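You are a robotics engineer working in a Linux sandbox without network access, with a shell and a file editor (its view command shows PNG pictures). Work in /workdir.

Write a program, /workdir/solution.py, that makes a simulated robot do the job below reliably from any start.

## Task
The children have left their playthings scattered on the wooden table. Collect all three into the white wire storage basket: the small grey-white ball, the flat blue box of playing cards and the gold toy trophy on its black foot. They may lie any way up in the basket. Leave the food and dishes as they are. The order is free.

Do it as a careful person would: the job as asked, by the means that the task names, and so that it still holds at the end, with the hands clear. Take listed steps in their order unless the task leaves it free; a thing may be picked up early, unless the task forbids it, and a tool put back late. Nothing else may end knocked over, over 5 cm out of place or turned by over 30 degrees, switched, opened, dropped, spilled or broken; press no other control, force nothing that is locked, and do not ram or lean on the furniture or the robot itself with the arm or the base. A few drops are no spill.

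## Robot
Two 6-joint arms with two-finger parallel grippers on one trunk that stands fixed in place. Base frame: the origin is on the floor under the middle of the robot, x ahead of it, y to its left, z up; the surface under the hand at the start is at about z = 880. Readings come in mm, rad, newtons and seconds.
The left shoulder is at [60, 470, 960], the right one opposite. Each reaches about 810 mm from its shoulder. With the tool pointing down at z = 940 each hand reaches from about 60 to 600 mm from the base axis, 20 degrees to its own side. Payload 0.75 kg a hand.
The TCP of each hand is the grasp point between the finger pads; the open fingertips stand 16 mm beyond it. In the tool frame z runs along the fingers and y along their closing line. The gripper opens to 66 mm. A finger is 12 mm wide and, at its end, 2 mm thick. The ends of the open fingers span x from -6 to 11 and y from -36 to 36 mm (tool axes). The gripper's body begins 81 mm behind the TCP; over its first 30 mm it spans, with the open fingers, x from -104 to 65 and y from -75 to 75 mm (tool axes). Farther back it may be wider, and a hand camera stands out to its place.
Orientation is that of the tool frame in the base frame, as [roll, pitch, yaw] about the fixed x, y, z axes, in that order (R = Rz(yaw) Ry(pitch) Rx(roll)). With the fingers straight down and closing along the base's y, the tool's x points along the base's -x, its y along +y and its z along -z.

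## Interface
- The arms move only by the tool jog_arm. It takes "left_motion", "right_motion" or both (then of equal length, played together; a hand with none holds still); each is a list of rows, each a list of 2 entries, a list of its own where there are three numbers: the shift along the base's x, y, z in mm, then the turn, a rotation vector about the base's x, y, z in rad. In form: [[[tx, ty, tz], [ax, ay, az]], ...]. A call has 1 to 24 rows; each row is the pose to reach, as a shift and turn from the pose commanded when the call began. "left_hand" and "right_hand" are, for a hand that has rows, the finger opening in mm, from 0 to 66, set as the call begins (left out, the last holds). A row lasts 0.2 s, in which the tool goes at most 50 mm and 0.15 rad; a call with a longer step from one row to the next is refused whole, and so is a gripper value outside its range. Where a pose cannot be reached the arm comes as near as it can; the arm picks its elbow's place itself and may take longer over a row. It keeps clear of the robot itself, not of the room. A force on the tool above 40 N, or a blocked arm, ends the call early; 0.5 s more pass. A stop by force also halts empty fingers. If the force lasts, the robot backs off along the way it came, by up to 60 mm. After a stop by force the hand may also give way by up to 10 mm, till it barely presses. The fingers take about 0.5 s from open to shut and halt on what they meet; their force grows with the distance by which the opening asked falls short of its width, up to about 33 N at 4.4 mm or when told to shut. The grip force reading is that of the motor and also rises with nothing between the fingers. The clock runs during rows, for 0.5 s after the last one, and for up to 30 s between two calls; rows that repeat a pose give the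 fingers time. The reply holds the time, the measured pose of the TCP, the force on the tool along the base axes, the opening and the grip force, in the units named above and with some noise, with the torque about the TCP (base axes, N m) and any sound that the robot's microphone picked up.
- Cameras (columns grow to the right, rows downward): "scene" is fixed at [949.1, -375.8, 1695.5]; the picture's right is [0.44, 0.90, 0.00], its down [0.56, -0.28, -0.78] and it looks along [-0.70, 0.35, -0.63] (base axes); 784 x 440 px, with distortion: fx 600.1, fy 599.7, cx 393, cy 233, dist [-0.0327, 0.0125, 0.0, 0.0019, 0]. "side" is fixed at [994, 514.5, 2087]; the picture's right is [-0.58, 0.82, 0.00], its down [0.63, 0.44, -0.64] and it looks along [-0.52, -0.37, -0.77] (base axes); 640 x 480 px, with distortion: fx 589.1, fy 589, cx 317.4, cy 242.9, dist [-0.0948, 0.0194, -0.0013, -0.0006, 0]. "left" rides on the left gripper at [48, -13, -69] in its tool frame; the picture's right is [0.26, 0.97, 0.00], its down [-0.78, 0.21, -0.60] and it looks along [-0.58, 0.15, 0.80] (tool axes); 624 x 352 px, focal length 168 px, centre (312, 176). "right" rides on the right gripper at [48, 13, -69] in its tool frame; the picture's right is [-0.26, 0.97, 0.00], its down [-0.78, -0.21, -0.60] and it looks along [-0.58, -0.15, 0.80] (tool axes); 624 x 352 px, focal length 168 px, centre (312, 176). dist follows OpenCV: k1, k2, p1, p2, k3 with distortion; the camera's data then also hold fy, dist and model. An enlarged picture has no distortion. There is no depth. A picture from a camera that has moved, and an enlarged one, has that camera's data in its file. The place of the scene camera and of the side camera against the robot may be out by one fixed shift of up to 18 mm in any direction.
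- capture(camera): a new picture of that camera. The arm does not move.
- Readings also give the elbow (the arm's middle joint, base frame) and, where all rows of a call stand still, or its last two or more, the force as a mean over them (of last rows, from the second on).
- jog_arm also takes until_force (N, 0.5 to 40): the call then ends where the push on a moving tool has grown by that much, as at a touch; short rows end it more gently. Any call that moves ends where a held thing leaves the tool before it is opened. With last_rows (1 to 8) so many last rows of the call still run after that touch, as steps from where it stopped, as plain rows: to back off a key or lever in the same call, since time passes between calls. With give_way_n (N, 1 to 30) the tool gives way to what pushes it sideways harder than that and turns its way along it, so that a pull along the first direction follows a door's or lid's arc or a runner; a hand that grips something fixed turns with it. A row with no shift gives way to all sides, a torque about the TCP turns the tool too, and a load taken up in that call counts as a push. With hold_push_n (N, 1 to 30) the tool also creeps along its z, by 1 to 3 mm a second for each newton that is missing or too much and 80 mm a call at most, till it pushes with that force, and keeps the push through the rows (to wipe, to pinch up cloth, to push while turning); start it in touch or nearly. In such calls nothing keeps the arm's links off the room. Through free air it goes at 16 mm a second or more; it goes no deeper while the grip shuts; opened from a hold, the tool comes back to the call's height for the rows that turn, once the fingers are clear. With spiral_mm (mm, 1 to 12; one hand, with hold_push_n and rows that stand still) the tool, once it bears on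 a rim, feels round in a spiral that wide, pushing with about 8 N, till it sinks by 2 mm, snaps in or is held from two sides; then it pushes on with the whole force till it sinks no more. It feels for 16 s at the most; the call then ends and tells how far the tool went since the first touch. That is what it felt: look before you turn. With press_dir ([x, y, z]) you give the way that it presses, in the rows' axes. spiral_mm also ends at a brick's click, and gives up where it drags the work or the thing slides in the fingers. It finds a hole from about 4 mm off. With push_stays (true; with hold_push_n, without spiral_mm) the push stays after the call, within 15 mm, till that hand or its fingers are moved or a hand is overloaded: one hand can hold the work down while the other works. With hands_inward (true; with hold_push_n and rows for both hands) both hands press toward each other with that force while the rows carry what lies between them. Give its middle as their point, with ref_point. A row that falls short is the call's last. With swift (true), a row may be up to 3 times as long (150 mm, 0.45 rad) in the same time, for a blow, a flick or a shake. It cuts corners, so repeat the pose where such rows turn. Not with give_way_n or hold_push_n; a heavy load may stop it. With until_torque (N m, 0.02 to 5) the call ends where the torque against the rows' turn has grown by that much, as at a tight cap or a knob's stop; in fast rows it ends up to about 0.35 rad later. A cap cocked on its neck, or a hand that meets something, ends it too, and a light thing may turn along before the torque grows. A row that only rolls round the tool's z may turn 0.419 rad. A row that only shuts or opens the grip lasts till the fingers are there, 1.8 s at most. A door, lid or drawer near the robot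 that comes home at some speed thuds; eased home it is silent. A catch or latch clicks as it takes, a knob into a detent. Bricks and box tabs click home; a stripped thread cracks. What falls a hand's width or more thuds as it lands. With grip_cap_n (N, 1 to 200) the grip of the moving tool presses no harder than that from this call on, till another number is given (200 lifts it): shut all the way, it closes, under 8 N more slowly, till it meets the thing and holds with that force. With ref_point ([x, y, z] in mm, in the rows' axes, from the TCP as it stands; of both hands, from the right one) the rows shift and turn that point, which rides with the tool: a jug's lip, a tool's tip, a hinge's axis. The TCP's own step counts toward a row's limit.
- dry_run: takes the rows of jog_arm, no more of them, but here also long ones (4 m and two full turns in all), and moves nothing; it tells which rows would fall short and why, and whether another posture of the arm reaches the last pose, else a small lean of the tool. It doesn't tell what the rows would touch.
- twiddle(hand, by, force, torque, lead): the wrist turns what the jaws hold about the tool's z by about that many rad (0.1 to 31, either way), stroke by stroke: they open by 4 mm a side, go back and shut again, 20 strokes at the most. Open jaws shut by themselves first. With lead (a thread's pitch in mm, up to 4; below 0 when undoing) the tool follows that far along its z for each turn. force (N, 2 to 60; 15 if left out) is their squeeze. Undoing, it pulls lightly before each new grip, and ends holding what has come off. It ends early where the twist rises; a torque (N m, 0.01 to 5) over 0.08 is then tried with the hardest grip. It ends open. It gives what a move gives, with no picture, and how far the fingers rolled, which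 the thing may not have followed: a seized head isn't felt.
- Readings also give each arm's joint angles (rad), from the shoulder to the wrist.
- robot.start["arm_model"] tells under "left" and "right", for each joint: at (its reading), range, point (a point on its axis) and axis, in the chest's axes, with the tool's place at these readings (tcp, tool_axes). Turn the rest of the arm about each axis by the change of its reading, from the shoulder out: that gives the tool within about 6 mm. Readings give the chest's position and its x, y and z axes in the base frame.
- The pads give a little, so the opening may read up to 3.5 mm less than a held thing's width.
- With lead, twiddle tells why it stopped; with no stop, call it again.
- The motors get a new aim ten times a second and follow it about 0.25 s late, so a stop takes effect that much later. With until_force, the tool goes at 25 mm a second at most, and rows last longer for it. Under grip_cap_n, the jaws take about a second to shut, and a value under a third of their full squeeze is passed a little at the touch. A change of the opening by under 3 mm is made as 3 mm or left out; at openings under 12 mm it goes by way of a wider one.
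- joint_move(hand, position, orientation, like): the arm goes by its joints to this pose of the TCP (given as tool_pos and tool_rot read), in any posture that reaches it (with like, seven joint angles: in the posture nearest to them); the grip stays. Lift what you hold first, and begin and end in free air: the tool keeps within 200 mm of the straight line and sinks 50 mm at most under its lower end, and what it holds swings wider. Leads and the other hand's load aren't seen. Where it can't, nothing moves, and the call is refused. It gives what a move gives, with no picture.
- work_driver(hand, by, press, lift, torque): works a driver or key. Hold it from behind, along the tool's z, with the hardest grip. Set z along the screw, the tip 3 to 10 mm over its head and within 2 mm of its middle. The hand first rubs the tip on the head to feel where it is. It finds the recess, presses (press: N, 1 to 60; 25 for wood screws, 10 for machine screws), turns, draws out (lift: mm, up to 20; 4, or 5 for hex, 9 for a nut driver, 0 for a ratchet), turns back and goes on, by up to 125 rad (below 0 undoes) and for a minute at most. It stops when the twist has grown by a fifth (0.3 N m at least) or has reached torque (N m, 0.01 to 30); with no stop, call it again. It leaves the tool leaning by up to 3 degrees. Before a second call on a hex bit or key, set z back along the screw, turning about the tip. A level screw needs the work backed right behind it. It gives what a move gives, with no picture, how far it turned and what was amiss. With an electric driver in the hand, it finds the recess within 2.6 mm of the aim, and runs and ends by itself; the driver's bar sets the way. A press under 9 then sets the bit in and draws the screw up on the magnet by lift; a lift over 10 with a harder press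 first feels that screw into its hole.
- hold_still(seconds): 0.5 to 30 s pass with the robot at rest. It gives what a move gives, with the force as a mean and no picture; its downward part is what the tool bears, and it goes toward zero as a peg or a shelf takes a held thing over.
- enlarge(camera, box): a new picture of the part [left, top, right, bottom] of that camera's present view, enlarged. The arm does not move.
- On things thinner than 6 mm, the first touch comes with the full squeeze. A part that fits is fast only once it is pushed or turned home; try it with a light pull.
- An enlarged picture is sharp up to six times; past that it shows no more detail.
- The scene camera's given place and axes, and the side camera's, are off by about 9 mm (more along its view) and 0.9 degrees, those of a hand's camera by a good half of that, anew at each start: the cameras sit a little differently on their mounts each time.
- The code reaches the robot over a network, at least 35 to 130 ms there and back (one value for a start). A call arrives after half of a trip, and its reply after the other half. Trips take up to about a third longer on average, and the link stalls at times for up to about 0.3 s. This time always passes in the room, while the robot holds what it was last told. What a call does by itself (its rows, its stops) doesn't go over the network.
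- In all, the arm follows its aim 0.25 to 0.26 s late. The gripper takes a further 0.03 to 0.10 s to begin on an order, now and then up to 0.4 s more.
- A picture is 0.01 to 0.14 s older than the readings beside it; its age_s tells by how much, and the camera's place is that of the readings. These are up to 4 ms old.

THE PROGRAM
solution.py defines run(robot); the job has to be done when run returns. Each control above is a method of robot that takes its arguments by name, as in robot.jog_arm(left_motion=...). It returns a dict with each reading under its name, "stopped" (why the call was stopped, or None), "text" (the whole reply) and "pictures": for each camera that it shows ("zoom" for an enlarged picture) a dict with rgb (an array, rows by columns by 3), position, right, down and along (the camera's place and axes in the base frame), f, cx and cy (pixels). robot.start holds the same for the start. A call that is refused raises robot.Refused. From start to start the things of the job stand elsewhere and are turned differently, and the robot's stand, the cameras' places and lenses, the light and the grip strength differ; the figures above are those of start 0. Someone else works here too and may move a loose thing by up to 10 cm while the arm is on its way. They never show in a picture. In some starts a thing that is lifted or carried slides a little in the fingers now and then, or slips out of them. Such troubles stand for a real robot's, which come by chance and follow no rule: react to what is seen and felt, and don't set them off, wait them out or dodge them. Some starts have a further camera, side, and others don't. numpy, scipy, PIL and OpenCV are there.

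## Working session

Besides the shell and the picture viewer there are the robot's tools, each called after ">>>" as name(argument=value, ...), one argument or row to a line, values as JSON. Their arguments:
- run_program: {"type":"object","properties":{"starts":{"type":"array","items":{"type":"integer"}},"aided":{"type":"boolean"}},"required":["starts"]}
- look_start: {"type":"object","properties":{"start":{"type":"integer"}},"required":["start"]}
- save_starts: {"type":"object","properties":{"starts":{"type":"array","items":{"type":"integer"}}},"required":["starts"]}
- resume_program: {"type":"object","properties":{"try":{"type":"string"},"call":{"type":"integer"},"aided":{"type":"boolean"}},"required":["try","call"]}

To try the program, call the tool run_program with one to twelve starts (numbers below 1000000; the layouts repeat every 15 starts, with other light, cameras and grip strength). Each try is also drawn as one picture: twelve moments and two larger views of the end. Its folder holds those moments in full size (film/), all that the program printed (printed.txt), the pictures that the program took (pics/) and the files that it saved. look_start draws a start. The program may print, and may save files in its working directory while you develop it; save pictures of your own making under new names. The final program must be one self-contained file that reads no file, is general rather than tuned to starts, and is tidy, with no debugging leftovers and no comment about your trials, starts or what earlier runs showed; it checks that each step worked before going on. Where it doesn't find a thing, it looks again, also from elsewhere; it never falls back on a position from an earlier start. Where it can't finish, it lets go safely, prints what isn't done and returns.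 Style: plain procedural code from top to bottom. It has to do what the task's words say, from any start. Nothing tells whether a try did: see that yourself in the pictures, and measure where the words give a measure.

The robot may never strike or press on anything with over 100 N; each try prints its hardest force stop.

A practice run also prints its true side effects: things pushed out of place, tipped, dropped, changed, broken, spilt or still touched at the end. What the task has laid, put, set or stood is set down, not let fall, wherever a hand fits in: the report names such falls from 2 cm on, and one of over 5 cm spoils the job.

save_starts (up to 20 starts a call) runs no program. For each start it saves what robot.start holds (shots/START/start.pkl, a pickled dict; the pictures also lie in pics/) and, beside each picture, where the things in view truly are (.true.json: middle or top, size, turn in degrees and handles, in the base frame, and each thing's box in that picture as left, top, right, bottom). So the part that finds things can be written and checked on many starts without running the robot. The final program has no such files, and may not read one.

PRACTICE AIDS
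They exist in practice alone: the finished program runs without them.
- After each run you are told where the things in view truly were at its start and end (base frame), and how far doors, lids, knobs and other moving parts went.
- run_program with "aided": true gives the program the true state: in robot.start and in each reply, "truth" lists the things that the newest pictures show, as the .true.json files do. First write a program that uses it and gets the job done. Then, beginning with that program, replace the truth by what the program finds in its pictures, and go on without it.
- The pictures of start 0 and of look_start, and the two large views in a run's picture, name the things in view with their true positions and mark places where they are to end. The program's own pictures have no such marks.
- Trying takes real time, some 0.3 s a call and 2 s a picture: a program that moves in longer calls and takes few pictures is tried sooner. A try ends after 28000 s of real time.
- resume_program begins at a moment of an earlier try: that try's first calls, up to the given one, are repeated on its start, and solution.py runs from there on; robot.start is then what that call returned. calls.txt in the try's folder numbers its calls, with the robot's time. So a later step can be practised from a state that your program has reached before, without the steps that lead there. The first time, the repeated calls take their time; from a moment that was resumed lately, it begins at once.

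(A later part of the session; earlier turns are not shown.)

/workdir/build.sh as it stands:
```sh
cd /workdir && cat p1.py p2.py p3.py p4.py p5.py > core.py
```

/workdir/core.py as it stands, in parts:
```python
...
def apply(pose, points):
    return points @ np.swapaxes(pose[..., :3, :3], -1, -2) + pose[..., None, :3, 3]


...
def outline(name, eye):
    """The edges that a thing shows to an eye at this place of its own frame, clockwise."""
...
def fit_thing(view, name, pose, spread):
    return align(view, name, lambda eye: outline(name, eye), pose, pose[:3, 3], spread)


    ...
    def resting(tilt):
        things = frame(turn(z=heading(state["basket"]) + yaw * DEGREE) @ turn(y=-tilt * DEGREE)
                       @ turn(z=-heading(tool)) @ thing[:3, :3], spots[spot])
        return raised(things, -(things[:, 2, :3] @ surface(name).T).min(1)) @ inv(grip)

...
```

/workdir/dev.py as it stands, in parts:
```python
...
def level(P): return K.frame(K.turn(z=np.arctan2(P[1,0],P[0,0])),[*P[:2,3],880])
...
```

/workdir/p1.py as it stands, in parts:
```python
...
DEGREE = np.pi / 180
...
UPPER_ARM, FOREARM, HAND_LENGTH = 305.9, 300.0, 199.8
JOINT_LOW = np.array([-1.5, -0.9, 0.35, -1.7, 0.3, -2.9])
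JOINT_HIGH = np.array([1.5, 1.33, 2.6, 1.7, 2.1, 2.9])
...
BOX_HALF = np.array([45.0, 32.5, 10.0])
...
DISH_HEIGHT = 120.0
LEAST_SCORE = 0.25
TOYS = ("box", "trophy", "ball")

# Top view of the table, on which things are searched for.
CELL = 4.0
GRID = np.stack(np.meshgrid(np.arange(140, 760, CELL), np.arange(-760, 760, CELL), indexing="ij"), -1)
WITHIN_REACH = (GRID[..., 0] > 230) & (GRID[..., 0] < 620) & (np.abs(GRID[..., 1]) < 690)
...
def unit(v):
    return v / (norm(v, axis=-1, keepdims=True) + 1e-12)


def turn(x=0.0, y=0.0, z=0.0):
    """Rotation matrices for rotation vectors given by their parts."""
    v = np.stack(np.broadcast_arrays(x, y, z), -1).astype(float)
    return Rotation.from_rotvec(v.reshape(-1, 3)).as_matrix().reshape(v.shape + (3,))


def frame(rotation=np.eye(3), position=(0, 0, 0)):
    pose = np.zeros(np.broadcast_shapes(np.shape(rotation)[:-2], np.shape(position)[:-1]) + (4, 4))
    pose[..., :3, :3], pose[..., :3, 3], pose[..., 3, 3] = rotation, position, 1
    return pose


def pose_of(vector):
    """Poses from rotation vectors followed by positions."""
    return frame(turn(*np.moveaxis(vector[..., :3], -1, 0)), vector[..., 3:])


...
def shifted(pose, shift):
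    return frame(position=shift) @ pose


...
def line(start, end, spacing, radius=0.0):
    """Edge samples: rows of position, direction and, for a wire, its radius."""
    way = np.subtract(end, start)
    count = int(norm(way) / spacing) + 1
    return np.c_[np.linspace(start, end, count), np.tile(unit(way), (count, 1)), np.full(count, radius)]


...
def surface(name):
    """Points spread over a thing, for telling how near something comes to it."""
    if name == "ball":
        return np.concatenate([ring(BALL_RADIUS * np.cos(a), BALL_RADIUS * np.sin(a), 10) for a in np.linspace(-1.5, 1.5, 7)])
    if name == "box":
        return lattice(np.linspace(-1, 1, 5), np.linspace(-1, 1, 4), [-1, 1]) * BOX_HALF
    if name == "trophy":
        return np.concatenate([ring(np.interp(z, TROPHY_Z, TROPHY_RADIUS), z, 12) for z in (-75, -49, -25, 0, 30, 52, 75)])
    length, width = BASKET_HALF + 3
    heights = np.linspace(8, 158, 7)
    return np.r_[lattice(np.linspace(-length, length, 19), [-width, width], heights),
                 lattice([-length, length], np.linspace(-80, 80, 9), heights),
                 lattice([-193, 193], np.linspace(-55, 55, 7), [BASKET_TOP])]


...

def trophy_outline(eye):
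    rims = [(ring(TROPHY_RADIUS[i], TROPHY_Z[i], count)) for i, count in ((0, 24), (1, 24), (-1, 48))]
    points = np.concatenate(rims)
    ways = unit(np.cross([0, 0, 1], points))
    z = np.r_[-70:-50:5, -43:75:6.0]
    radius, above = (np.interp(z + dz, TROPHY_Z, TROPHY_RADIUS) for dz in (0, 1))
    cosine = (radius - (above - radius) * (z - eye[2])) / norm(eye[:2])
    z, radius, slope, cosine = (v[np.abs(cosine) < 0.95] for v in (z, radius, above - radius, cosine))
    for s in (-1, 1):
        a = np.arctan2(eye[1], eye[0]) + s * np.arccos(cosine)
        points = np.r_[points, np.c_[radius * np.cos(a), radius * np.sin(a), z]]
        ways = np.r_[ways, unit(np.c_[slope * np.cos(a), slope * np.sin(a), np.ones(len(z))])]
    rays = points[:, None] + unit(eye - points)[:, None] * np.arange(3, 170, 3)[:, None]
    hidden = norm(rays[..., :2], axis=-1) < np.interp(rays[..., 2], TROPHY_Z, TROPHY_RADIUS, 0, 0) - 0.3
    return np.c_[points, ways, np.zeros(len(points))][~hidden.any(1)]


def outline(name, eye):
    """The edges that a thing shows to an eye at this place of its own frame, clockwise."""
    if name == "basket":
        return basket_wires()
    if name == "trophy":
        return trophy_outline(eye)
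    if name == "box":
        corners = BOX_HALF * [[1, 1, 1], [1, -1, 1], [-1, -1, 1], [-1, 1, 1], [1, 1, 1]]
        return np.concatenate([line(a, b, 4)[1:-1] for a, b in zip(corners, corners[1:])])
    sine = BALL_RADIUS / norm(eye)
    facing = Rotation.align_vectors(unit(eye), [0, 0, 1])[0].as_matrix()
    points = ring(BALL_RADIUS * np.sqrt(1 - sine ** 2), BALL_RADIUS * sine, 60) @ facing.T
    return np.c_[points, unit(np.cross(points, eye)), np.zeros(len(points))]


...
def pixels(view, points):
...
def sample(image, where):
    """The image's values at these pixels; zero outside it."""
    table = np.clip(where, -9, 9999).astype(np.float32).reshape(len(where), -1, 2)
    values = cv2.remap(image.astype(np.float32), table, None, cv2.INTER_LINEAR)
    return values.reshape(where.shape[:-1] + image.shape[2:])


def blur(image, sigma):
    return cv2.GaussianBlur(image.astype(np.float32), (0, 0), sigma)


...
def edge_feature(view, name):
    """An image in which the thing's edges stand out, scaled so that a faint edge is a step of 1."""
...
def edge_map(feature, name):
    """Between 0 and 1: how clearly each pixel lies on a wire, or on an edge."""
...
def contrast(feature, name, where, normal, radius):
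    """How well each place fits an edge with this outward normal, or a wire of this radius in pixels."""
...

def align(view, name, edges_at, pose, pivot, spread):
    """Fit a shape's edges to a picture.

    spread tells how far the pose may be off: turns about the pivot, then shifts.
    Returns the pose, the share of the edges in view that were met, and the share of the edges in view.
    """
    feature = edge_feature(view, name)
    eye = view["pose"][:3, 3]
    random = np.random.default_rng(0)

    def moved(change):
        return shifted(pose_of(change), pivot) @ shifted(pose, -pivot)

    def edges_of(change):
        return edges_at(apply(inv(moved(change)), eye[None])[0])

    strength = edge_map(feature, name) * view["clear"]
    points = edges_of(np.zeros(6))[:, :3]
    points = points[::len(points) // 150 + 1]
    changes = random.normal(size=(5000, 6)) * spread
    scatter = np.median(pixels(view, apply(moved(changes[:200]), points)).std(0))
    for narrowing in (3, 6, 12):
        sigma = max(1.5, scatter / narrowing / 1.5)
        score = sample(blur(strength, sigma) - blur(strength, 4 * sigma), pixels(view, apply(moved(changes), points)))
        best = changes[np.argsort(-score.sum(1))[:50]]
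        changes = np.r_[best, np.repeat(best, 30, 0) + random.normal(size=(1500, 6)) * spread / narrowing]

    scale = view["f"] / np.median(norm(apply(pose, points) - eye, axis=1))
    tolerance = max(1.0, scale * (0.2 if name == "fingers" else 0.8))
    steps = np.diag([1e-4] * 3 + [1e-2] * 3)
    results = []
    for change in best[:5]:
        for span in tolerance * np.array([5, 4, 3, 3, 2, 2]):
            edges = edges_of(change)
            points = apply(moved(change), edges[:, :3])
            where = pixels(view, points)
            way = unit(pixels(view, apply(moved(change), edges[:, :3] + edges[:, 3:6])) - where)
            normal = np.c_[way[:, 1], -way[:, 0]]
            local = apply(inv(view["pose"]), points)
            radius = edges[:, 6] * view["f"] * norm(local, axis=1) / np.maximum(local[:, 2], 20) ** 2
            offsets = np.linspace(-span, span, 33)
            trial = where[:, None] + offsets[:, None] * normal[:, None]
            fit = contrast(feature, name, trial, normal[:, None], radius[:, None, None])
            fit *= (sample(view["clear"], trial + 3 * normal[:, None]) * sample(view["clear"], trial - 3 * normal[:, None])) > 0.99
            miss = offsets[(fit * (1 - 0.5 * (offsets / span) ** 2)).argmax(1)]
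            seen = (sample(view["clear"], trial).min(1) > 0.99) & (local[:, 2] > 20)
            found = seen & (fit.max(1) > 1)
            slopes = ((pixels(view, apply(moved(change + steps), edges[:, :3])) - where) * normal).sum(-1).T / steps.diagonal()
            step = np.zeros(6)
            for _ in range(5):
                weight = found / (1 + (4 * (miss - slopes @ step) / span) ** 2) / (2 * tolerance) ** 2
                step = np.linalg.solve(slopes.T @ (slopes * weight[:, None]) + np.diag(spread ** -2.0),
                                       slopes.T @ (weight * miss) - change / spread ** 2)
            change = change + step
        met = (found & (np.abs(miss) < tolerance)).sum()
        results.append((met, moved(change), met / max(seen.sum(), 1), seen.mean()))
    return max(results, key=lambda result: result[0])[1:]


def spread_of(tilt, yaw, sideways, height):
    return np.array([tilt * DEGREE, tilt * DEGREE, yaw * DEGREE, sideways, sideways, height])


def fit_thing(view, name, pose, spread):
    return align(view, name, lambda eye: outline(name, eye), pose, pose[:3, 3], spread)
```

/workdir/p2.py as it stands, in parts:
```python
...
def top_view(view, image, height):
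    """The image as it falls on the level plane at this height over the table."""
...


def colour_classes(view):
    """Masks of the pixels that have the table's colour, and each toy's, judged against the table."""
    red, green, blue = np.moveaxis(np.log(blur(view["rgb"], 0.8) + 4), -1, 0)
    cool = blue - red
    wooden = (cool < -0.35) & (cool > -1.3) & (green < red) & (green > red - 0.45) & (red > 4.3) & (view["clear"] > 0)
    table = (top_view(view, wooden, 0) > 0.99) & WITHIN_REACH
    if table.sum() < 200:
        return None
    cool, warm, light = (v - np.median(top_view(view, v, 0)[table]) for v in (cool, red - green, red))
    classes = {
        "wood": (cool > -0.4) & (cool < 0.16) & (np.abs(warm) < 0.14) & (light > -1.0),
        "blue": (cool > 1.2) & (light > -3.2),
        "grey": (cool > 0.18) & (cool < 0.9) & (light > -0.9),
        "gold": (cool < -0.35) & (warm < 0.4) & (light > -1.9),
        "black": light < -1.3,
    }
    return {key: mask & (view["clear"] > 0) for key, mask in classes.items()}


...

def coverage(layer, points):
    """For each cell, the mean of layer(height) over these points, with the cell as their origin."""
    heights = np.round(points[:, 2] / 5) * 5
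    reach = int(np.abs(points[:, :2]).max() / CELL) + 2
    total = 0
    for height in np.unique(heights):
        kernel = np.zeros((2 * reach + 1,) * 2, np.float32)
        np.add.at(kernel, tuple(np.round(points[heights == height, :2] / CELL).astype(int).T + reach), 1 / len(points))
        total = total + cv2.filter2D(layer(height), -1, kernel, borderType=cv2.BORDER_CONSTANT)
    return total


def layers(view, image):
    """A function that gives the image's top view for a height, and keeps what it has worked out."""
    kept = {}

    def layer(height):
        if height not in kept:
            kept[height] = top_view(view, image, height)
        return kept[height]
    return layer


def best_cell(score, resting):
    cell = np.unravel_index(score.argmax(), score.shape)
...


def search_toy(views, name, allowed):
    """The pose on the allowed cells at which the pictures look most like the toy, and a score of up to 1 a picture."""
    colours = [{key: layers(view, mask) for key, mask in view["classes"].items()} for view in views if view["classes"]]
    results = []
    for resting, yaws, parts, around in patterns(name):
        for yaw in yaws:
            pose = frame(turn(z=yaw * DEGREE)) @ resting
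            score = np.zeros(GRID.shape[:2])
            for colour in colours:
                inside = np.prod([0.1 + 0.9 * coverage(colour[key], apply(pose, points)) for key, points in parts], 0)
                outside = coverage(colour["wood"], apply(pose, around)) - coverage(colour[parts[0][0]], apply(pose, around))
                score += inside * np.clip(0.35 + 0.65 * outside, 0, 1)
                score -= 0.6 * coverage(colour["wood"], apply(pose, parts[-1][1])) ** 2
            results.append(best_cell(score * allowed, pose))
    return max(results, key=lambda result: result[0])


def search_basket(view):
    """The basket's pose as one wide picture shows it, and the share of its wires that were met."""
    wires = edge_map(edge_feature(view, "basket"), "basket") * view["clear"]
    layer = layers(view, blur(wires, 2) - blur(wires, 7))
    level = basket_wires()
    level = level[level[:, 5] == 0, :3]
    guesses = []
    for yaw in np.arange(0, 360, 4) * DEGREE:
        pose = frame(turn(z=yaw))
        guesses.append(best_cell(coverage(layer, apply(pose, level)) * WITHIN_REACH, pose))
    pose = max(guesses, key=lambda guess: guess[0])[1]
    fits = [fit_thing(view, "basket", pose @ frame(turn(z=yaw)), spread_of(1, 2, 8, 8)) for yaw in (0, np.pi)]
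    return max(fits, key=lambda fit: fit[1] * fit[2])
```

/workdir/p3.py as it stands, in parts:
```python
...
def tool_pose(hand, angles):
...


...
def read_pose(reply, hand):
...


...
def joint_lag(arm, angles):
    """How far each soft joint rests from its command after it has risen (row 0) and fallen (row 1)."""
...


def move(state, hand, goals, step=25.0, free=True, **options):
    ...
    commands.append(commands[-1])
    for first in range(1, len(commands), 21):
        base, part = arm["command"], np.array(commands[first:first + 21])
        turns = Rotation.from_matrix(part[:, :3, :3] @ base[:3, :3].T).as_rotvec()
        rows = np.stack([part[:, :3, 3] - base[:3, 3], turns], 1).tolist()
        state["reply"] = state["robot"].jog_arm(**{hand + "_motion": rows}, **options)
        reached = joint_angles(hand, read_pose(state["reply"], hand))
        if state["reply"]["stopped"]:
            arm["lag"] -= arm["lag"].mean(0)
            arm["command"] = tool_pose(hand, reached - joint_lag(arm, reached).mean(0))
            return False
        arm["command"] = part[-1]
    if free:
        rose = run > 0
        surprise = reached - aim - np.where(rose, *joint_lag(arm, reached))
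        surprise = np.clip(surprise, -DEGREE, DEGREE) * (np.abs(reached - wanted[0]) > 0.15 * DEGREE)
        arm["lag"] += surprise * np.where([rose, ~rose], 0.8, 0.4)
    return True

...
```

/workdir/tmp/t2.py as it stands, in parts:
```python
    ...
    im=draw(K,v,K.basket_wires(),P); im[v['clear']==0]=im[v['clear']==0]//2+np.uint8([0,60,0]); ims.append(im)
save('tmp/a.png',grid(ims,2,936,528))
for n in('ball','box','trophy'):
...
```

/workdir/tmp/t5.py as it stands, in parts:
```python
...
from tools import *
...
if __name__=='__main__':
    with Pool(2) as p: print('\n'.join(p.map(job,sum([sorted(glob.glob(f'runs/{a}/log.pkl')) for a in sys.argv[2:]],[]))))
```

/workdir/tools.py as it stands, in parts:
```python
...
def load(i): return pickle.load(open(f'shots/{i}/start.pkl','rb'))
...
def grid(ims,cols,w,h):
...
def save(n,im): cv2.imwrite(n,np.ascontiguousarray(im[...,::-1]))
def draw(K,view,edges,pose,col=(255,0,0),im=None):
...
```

```bash
cd /workdir && sed -n '/plan right/,/PICK/p' runs/011_start2/log.txt | cut -c1-150;  sed -n '/plan left box/,/PICK/p' runs/011_start3/log.txt | cut -c1-150; grep -h "fit box\|fit trophy" runs/011*/log.txt | awk '{print $2,$3,$4}' | tr '\n' ';'; grep -h CAL runs/011*/log.txt; grep -h "fit fingers" runs/011*/log.txt | awk '{print $3}' | tr '\n' ' '; grep -h "fit basket" runs/011*/log.txt | awk '{print $3 "/" $4}' | sed 's/seen//;s/q//' | tr '\n' ' '
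```

```text
 plan right ball (False,) cost 9 (360,-272,911 y30 t-0) side 1 10.4s
  fit ball q0.97 seen1.00 d[-0.  -0.  -0.  -0.9  3.9  1.7] (359,-268,913 y-0 t-0) [true [358.0, -269.0, 911.0] y68.0 t0]
  #62 r mv (359,-268,971 y30 t0) e[-3.9 -3.1 -2.8] F[3. 0. 7.] w66.1 
  fit ball q0.00 seen1.00 d[-0. -0. -0.  0.  0.  0.] (359,-268,913 y-0 t-0) [true [361.0, -362.0, 911.0] y61.0 t0]
PICK ball False
 plan left box (False,) cost 4 (319,371,900 y-72 t20) side -1 0.3s
  fit box q0.97 seen1.00 d[  0.2   0.2   2.9 -15.4  -8.6  -2.7] (305,359,887 y111 t-0) [true [314.0, 364.0, 890.0] y23.0 t0]
  #21 l mv (297,360,933 y-69 t19) e[ 0.1 -0.9 -0. ] F[0. 1. 8.] w66.0 
  fit box q0.03 seen0.96 d[-0.   0.   0.2  0.  -0.1  0. ] (305,359,887 y111 t-0) [true [339.0, 433.0, 890.0] y17.0 t0]
PICK box False
box q0.72 seen0.93;box q0.67 seen0.89;box q0.64 seen1.00;trophy q0.91 seen1.00;trophy q0.92 seen1.00;box q1.00 seen1.00;box q0.96 seen0.76;box q1.00 seen0.89;trophy q0.95 seen1.00;trophy q0.94 seen0.83;box q1.00 seen1.00;box q1.00 seen0.92;trophy q0.93 seen1.00;trophy q0.88 seen1.00;box q0.97 seen1.00;box q0.03 seen0.96;trophy q0.94 seen1.00;trophy q0.91 seen1.00;box q1.00 seen1.00;box q1.00 seen1.00;trophy q0.94 seen1.00;trophy q0.88 seen1.00;box q0.62 seen1.00;box q0.89 seen1.00;box q0.92 seen0.90;trophy q0.90 seen0.89;trophy q0.94 seen0.70;trophy q0.98 seen0.67;CAL True [-2.  -2.  -0.5  0.2  2.  -0.2] [ 0.2  0.8 -2.6  3.7 -1.4  0.3] (380,48,880 y96 t-0) [true [378.0, 46.0, 965.0] y6.0 t0]
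CAL True [ 1.2 -0.7  0.3  2.2  0.8 -0.8] [-0.3 -0.4  1.6  1.4 -0.8  0.3] (408,52,880 y-90 t-0) [true [405.0, 50.0, 965.0] y-180.0 t0]
CAL True [ 0.2 -0.7 -2.5  0.6  1.4  0.2] [ 0.8 -0.9 -2.   1.1 -0.6  1. ] (408,51,880 y-90 t-0) [true [405.0, 50.0, 965.0] y-180.0 t0]
CAL True [ 2.  -2.3  3.9  0.6 -2.4 -0.6] [ 1.3 -2.  -0.4 -1.9 -0.5 -0.4] (378,-85,880 y-79 t-0) [true [374.0, -84.0, 965.0] y-168.0 t0]
CAL True [-1.   1.5  0.1  5.5  2.2  0.8] [-3.6  1.6 -2.4  5.9 -1.6 -1.6] (369,-42,880 y99 t-0) [true [369.0, -41.0, 965.0] y9.0 t0]
CAL True [ 1.2  1.2 -0.4  3.5  0.6  2.4] [ 3.4 -2.6 -2.6  1.   0.  -1.2] (456,-52,880 y-90 t-0) [true [455.0, -50.0, 965.0] y-180.0 t0]
q1.00 q1.00 q0.87 q1.00 q1.00 q1.00 q0.84 q1.00 q0.95 q1.00 q1.00 q1.00 0.86/1.00 0.89/1.00 0.52/1.00 0.77/0.74 0.77/0.53 0.63/0.83 0.61/0.55 0.86/1.00 0.89/1.00 0.89/1.00 0.64/1.00 0.78/0.76 0.84/0.43 0.66/0.78 0.70/0.39 0.89/1.00 0.60/1.00 0.87/1.00 0.83/1.00 0.54/1.00 0.77/0.71 0.81/0.49 0.67/0.78 0.68/0.45 0.87/1.00 0.83/1.00 0.81/1.00 0.83/1.00 0.85/0.83 0.76/0.38 0.76/0.69 0.67/0.53 0.81/1.00 0.82/1.00 0.81/1.00 0.81/1.00 0.82/0.85 0.75/0.45 0.67/0.78 0.67/0.44 0.82/1.00 0.81/1.00 0.77/1.00 0.86/1.00 0.57/1.00 0.74/0.85 0.80/0.35 0.70/0.76 0.70/0.54 0.77/1.00 0.85/1.00 
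```

```bash
cd /workdir && cat > tmp/t6.py <<'E'
import sys,time,glob; sys.path.insert(0,'/workdir')
from tools import *
import core as K
ims=[]; name=sys.argv[1]; lim=float(sys.argv[2]); o=[]
for f in sum([sorted(glob.glob(f'runs/{a}/log.pkl')) for a in sys.argv[3:]],[]):
    for e in pickle.load(open(f,'rb')):
        if e[0]=='fit' and e[1]==name:
            _,_,v,pose,pivot,spread,r,TR=e
            P,q,seen=K.fit_thing(v,name,pose,spread); o.append(f'{r[1]:.2f}>{q:.2f}')
            if q<lim:
                im=draw(K,v,K.outline(name,K.apply(np.linalg.inv(P),v['pose'][None,:3,3])[0]),P); cv2.putText(im,f'{f[5:-8]} {q:.2f}',(5,25),0,.8,(0,255,0),2); ims.append(im)
print(*o)
if ims: save('tmp/a.png',grid(ims[:9],3,624,352))
E
python3 tmp/t6.py box 0.85 '010*' '011*'
```

```text
0.79>0.79 0.90>0.90 1.00>1.00 0.72>0.72 0.67>0.67 0.64>0.64 1.00>1.00 0.96>0.96 1.00>1.00 1.00>1.00 1.00>1.00 0.97>0.97 0.03>0.03 1.00>1.00 1.00>1.00 0.62>0.62 0.89>0.89 0.92>0.92
```

View /workdir/tmp/a.png

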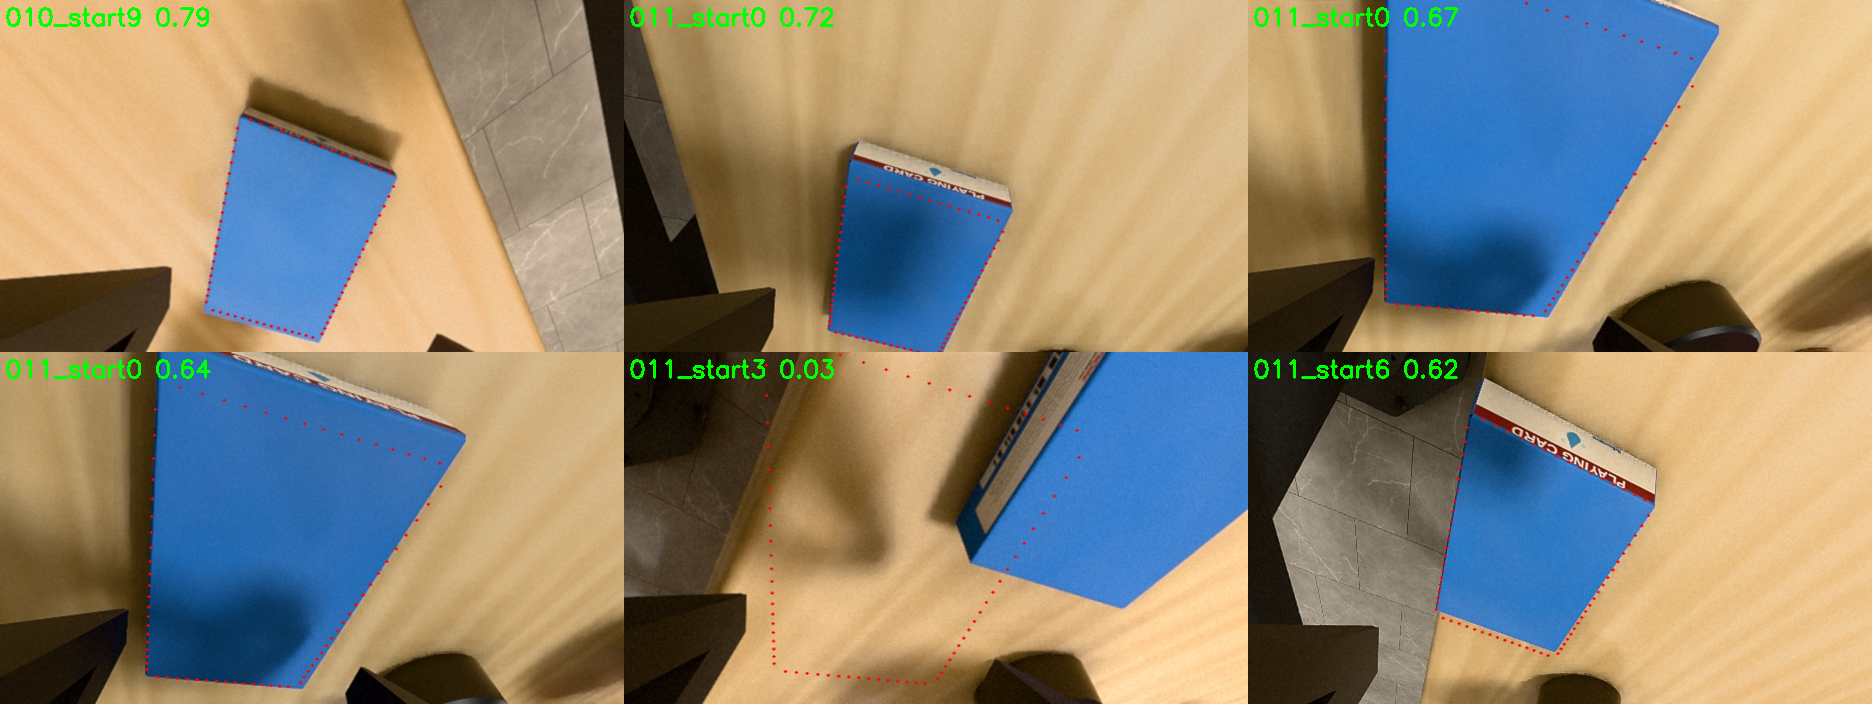

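```bash
cd /workdir && python3 - <<'E'
s=open('p1.py').read()
s=s.replace('''    if name == "box":
        corners = BOX_HALF * [[1, 1, 1], [1, -1, 1], [-1, -1, 1], [-1, 1, 1], [1, 1, 1]]
        return np.concatenate([line(a, b, 4)[1:-1] for a, b in zip(corners, corners[1:])])
''','''    if name == "box":
        return box_outline(eye, up)
''').replace('''def outline(name, eye):
    """The edges that a thing shows to an eye at this place of its own frame, clockwise."""
''','''def outline(name, eye, up):
    """The edges that a thing shows, clockwise; the eye's place and the way up are given in the thing's frame."""
''').replace('''def trophy_outline(eye):''','''def box_outline(eye, up):
    """The edges of the box's upper face and of a broad face in view, where blue meets something else."""
    faces = np.r_[np.eye(3), -np.eye(3)]
    in_view = [n for n in faces if n @ up > 0.7 or (n[2] and n @ unit(eye - n * BOX_HALF) > 0.15)]
    edges = []
    for face in in_view:
        for side in faces[faces @ face == 0]:
            if side @ up > -0.7 and (face[2] or not any(side @ other > 0 for other in in_view)):
                middle, half = (face + side) * BOX_HALF, np.cross(side, face) * (BOX_HALF - 3)
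                edges.append(line(middle - half, middle + half, 4))
    return np.concatenate(edges)


def trophy_outline(eye):''')
s=s.replace('''    return align(view, name, lambda eye: outline(name, eye), pose, pose[:3, 3], spread)''','''    return align(view, name, lambda eye: outline(name, eye, pose[2, :3]), pose, pose[:3, 3], spread)''')
a=s.index('def align'); b=s.index('def spread_of')
s=s[:a]+'''def align(view, name, edges_at, pose, pivot, spread):
    """Fit a shape's edges to a picture: a random search first, then least squares from its best guesses.

    spread tells how far the pose may be off: turns about the pivot, then shifts.
    Returns the pose, the share of the edges in view that were met, and the share of the edges that are in view.
    """
    feature, eye = edge_feature(view, name), view["pose"][:3, 3]
    random = np.random.default_rng(0)

    def moved(change):
        return shifted(pose_of(change), pivot) @ shifted(pose, -pivot)

    def edges_of(change):
        return edges_at(apply(inv(moved(change)), eye[None])[0])

    strength = edge_map(feature, name) * view["clear"]
    points = edges_of(np.zeros(6))[:, :3]
    points = points[::len(points) // 150 + 1]
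    changes, guesses = random.normal(size=(5000, 6)) * spread, [np.zeros(6)]
    scatter = np.median(pixels(view, apply(moved(changes[:200]), points)).std(0))
    for narrowing in (3, 6, 12):
        sigma = max(1.5, scatter / narrowing / 1.5)
        score = sample(blur(strength, sigma) - blur(strength, 4 * sigma), pixels(view, apply(moved(changes), points)))
        best = changes[np.argsort(-score.sum(1))[:50]]
        changes = np.r_[best, np.repeat(best, 30, 0) + random.normal(size=(1500, 6)) * spread / narrowing]
        guesses.extend(best[:3])

    scale = view["f"] / np.median(norm(apply(pose, points) - eye, axis=1))
    tolerance = max(1.0, scale * (0.2 if name == "fingers" else 0.8))
    nudges = np.diag([1e-4] * 3 + [1e-2] * 3)

    def improve(change, span):
        edges, placed = edges_of(change), moved(change)
        where = pixels(view, apply(placed, edges[:, :3]))
        way = unit(pixels(view, apply(placed, edges[:, :3] + edges[:, 3:6])) - where)
        normal = np.c_[way[:, 1], -way[:, 0]]
        local = apply(inv(view["pose"]) @ placed, edges[:, :3])
        radius = edges[:, 6] * view["f"] * norm(local, axis=1) / np.maximum(local[:, 2], 20) ** 2
        offsets = np.linspace(-span, span, 41)
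        trial = where[:, None] + offsets[:, None] * normal[:, None]
        clear = np.minimum(*(sample(view["clear"], trial + k * normal[:, None]) for k in (-3, 3))) > 0.99
        fit = contrast(feature, name, trial, normal[:, None], radius[:, None, None]) * clear
        miss = offsets[(fit * (1 - 0.5 * (offsets / span) ** 2)).argmax(1)]
        seen = clear[:, 15:26].all(1) & (local[:, 2] > 20)
        found = seen & (fit.max(1) > 1)
        slopes = ((pixels(view, apply(moved(change + nudges), edges[:, :3])) - where) * normal).sum(-1).T / nudges.diagonal()
        step = np.zeros(6)
        for _ in range(5):
            weight = found / (1 + (3 * (miss - slopes @ step) / span) ** 2) / (2 * tolerance) ** 2
            step = np.linalg.solve(slopes.T @ (slopes * weight[:, None]) + np.diag(spread ** -2.0),
                                   slopes.T @ (weight * miss) - change / spread ** 2)
        return change + step, (found & (np.abs(miss) < tolerance)).sum(), seen

    results = []
    for index, change in enumerate(guesses):
        for span in (14, 9, 5, 3, 2, 2) if index % 2 == 0 and name in TOYS else (5, 4, 3, 3, 2, 2):
            change, met, seen = improve(change, span * tolerance)
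        results.append((met - ((change / spread) ** 2).sum() / 2, moved(change), met / max(seen.sum(), 1), seen.mean()))
    return max(results, key=lambda result: result[0])[1:]


'''+s[b:]
s=s.replace("JOINT_LOW = np.array([-1.5, -0.9, 0.35,","JOINT_LOW = np.array([-1.5, -0.9, 0.5,").replace("LEAST_SCORE = 0.25\n","LEAST_SCORE = {\"box\": 0.35, \"trophy\": 0.35, \"ball\": 0.6}\n")
open('p1.py','w').write(s)

s=open('p2.py').read()
a=s.index('def coverage'); b=s.index('def layers')
s=s[:a]+'''def coverage(layer, points):
    """For each cell, the mean of layer(height) over these points, with the cell as their origin."""
    total = np.zeros(GRID.shape[:2], np.float32)
    for (i, j), height in zip(np.round(points[:, :2] / CELL).astype(int) + MARGIN, np.round(points[:, 2] / 5) * 5):
        total += layer(height)[i:i + total.shape[0], j:j + total.shape[1]]
    return total / len(points)


'''+s[b:]
s=s.replace("kept[height] = top_view(view, image, height)","kept[height] = np.pad(top_view(view, image, height), MARGIN)")
s=s.replace('''    """A function that gives the image's top view for a height, and keeps what it has worked out."""''','''    """A function that gives the image's top view, with a margin, for a height, and keeps what it has worked out."""''')
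s=s.replace('''def search_toy(views, name, allowed):
    """The pose on the allowed cells at which the pictures look most like the toy, and a score of up to 1 a picture."""''','''def search_toy(views, name, weight, doubted=()):
    """A score of up to 1 a picture, and the pose at which the pictures look most like the toy.

    Each cell counts by its weight, and less near a pose at which a close look has failed to show the toy.
    """''')
s=s.replace('''        for yaw in yaws:
            pose = frame(turn(z=yaw * DEGREE)) @ resting
            score =''','''        trust = weight * np.prod([np.where(norm(GRID - pose[:2, 3], axis=-1) < 30, 0.6, 1) for pose in doubted
                                  if abs(pose[2, :3] @ resting[2, :3]) > 0.7], 0)
        for yaw in yaws:
            pose = frame(turn(z=yaw * DEGREE)) @ resting
            score =''').replace("best_cell(score * allowed, pose)","best_cell(score * trust, pose)")
s=s.replace('''        "gold": (cool < -0.35) & (warm < 0.4) & (light > -1.9),''','''        "gold": np.clip(-2.5 * cool - 0.6, 0, 1) * (warm < 0.4) * (light > -1.9),''').replace("{key: mask & (view[\"clear\"] > 0) for","{key: mask * view[\"clear\"] for")
s=s.replace("level = level[level[:, 5] == 0, :3]","level = level[level[:, 5] == 0, :3][::2]")
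open('p2.py','w').write(s)
s=open('p1.py').read()
s=s.replace("CELL = 4.0\n","CELL, MARGIN = 4.0, 56\n")
open('p1.py','w').write(s)

s=open('p3.py').read()
s=s.replace('''            arm["lag"] -= arm["lag"].mean(0)
            arm["command"] = tool_pose(hand, reached - joint_lag(arm, reached).mean(0))
''','''            arm["command"] = read_pose(state["reply"], hand)
''')
open('p3.py','w').write(s)
E
sh build.sh; sed -i "s/v\['pose'\]\[None,:3,3\])\[0\])/v['pose'][None,:3,3])[0],P[2,:3])/" tmp/t6.py; python3 tmp/t6.py box 0.85 '010*' '011*';  python3 tmp/t6.py trophy 0.8 '010*' '011*'; python3 tmp/t6.py ball 0.8 '010*' '011*'; time python3 tmp/t5.py 1 '010*' '011_start[46]' | cut -d'|' -f1,4
```

```text
0.79>0.80 0.90>1.00 1.00>1.00 0.72>0.77 0.67>0.77 0.64>0.62 1.00>1.00 0.96>1.00 1.00>1.00 1.00>1.00 1.00>1.00 0.97>1.00 0.03>0.04 1.00>1.00 1.00>1.00 0.62>0.76 0.89>0.91 0.92>0.94
0.78>0.81 0.94>0.93 0.91>0.91 0.92>0.92 0.95>0.94 0.94>0.97 0.93>0.93 0.88>0.89 0.94>0.94 0.91>0.91 0.94>0.94 0.88>0.89 0.90>0.90 0.94>0.94 0.98>0.98
0.92>0.88 0.88>0.87 1.00>1.00 0.98>0.98 0.97>0.95 0.00>0.00 0.97>1.00 0.87>0.87 0.93>0.98 0.87>0.87 0.85>0.85 0.87>0.83
010_start9:12  | trophy z955/955 e 4 0.89 vs 0.38 (568,-336,910)
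010_start9:16  | trophy z955/955 e 4 0.92 vs 0.37 (564,-336,910)
010_start9:19  | trophy z961/955 e 9 0.56 vs 0.43!(232,228,910)
010_start9:20  | trophy z961/955 e 3 0.55 vs 0.43!(232,228,910)
011_start4:12  | trophy z955/955 e16 1.46 vs 0.43 (584,320,910)
011_start4:15  | trophy z955/955 e16 1.32 vs 0.37 (580,320,910)
011_start4:18  | trophy z927/910 e18 0.58 vs 0.35 (576,-388,910)
011_start4:21  | trophy z927/910 e18 0.59 vs 0.35 (572,-388,910)
011_start6:12  | trophy z955/955 e 9 0.78 vs 0.44 (288,176,910)
011_start6:16  | trophy z955/955 e14 0.70 vs 0.45 (288,176,910)
011_start6:20  | trophy z961/955 e11 0.35 vs 0.44!(288,172,910)
011_start6:23  | trophy z961/955 e 5 0.33 vs 0.46!(288,176,910)
real	0m16.468s
user	0m22.737s
sys	0m1.179s
```

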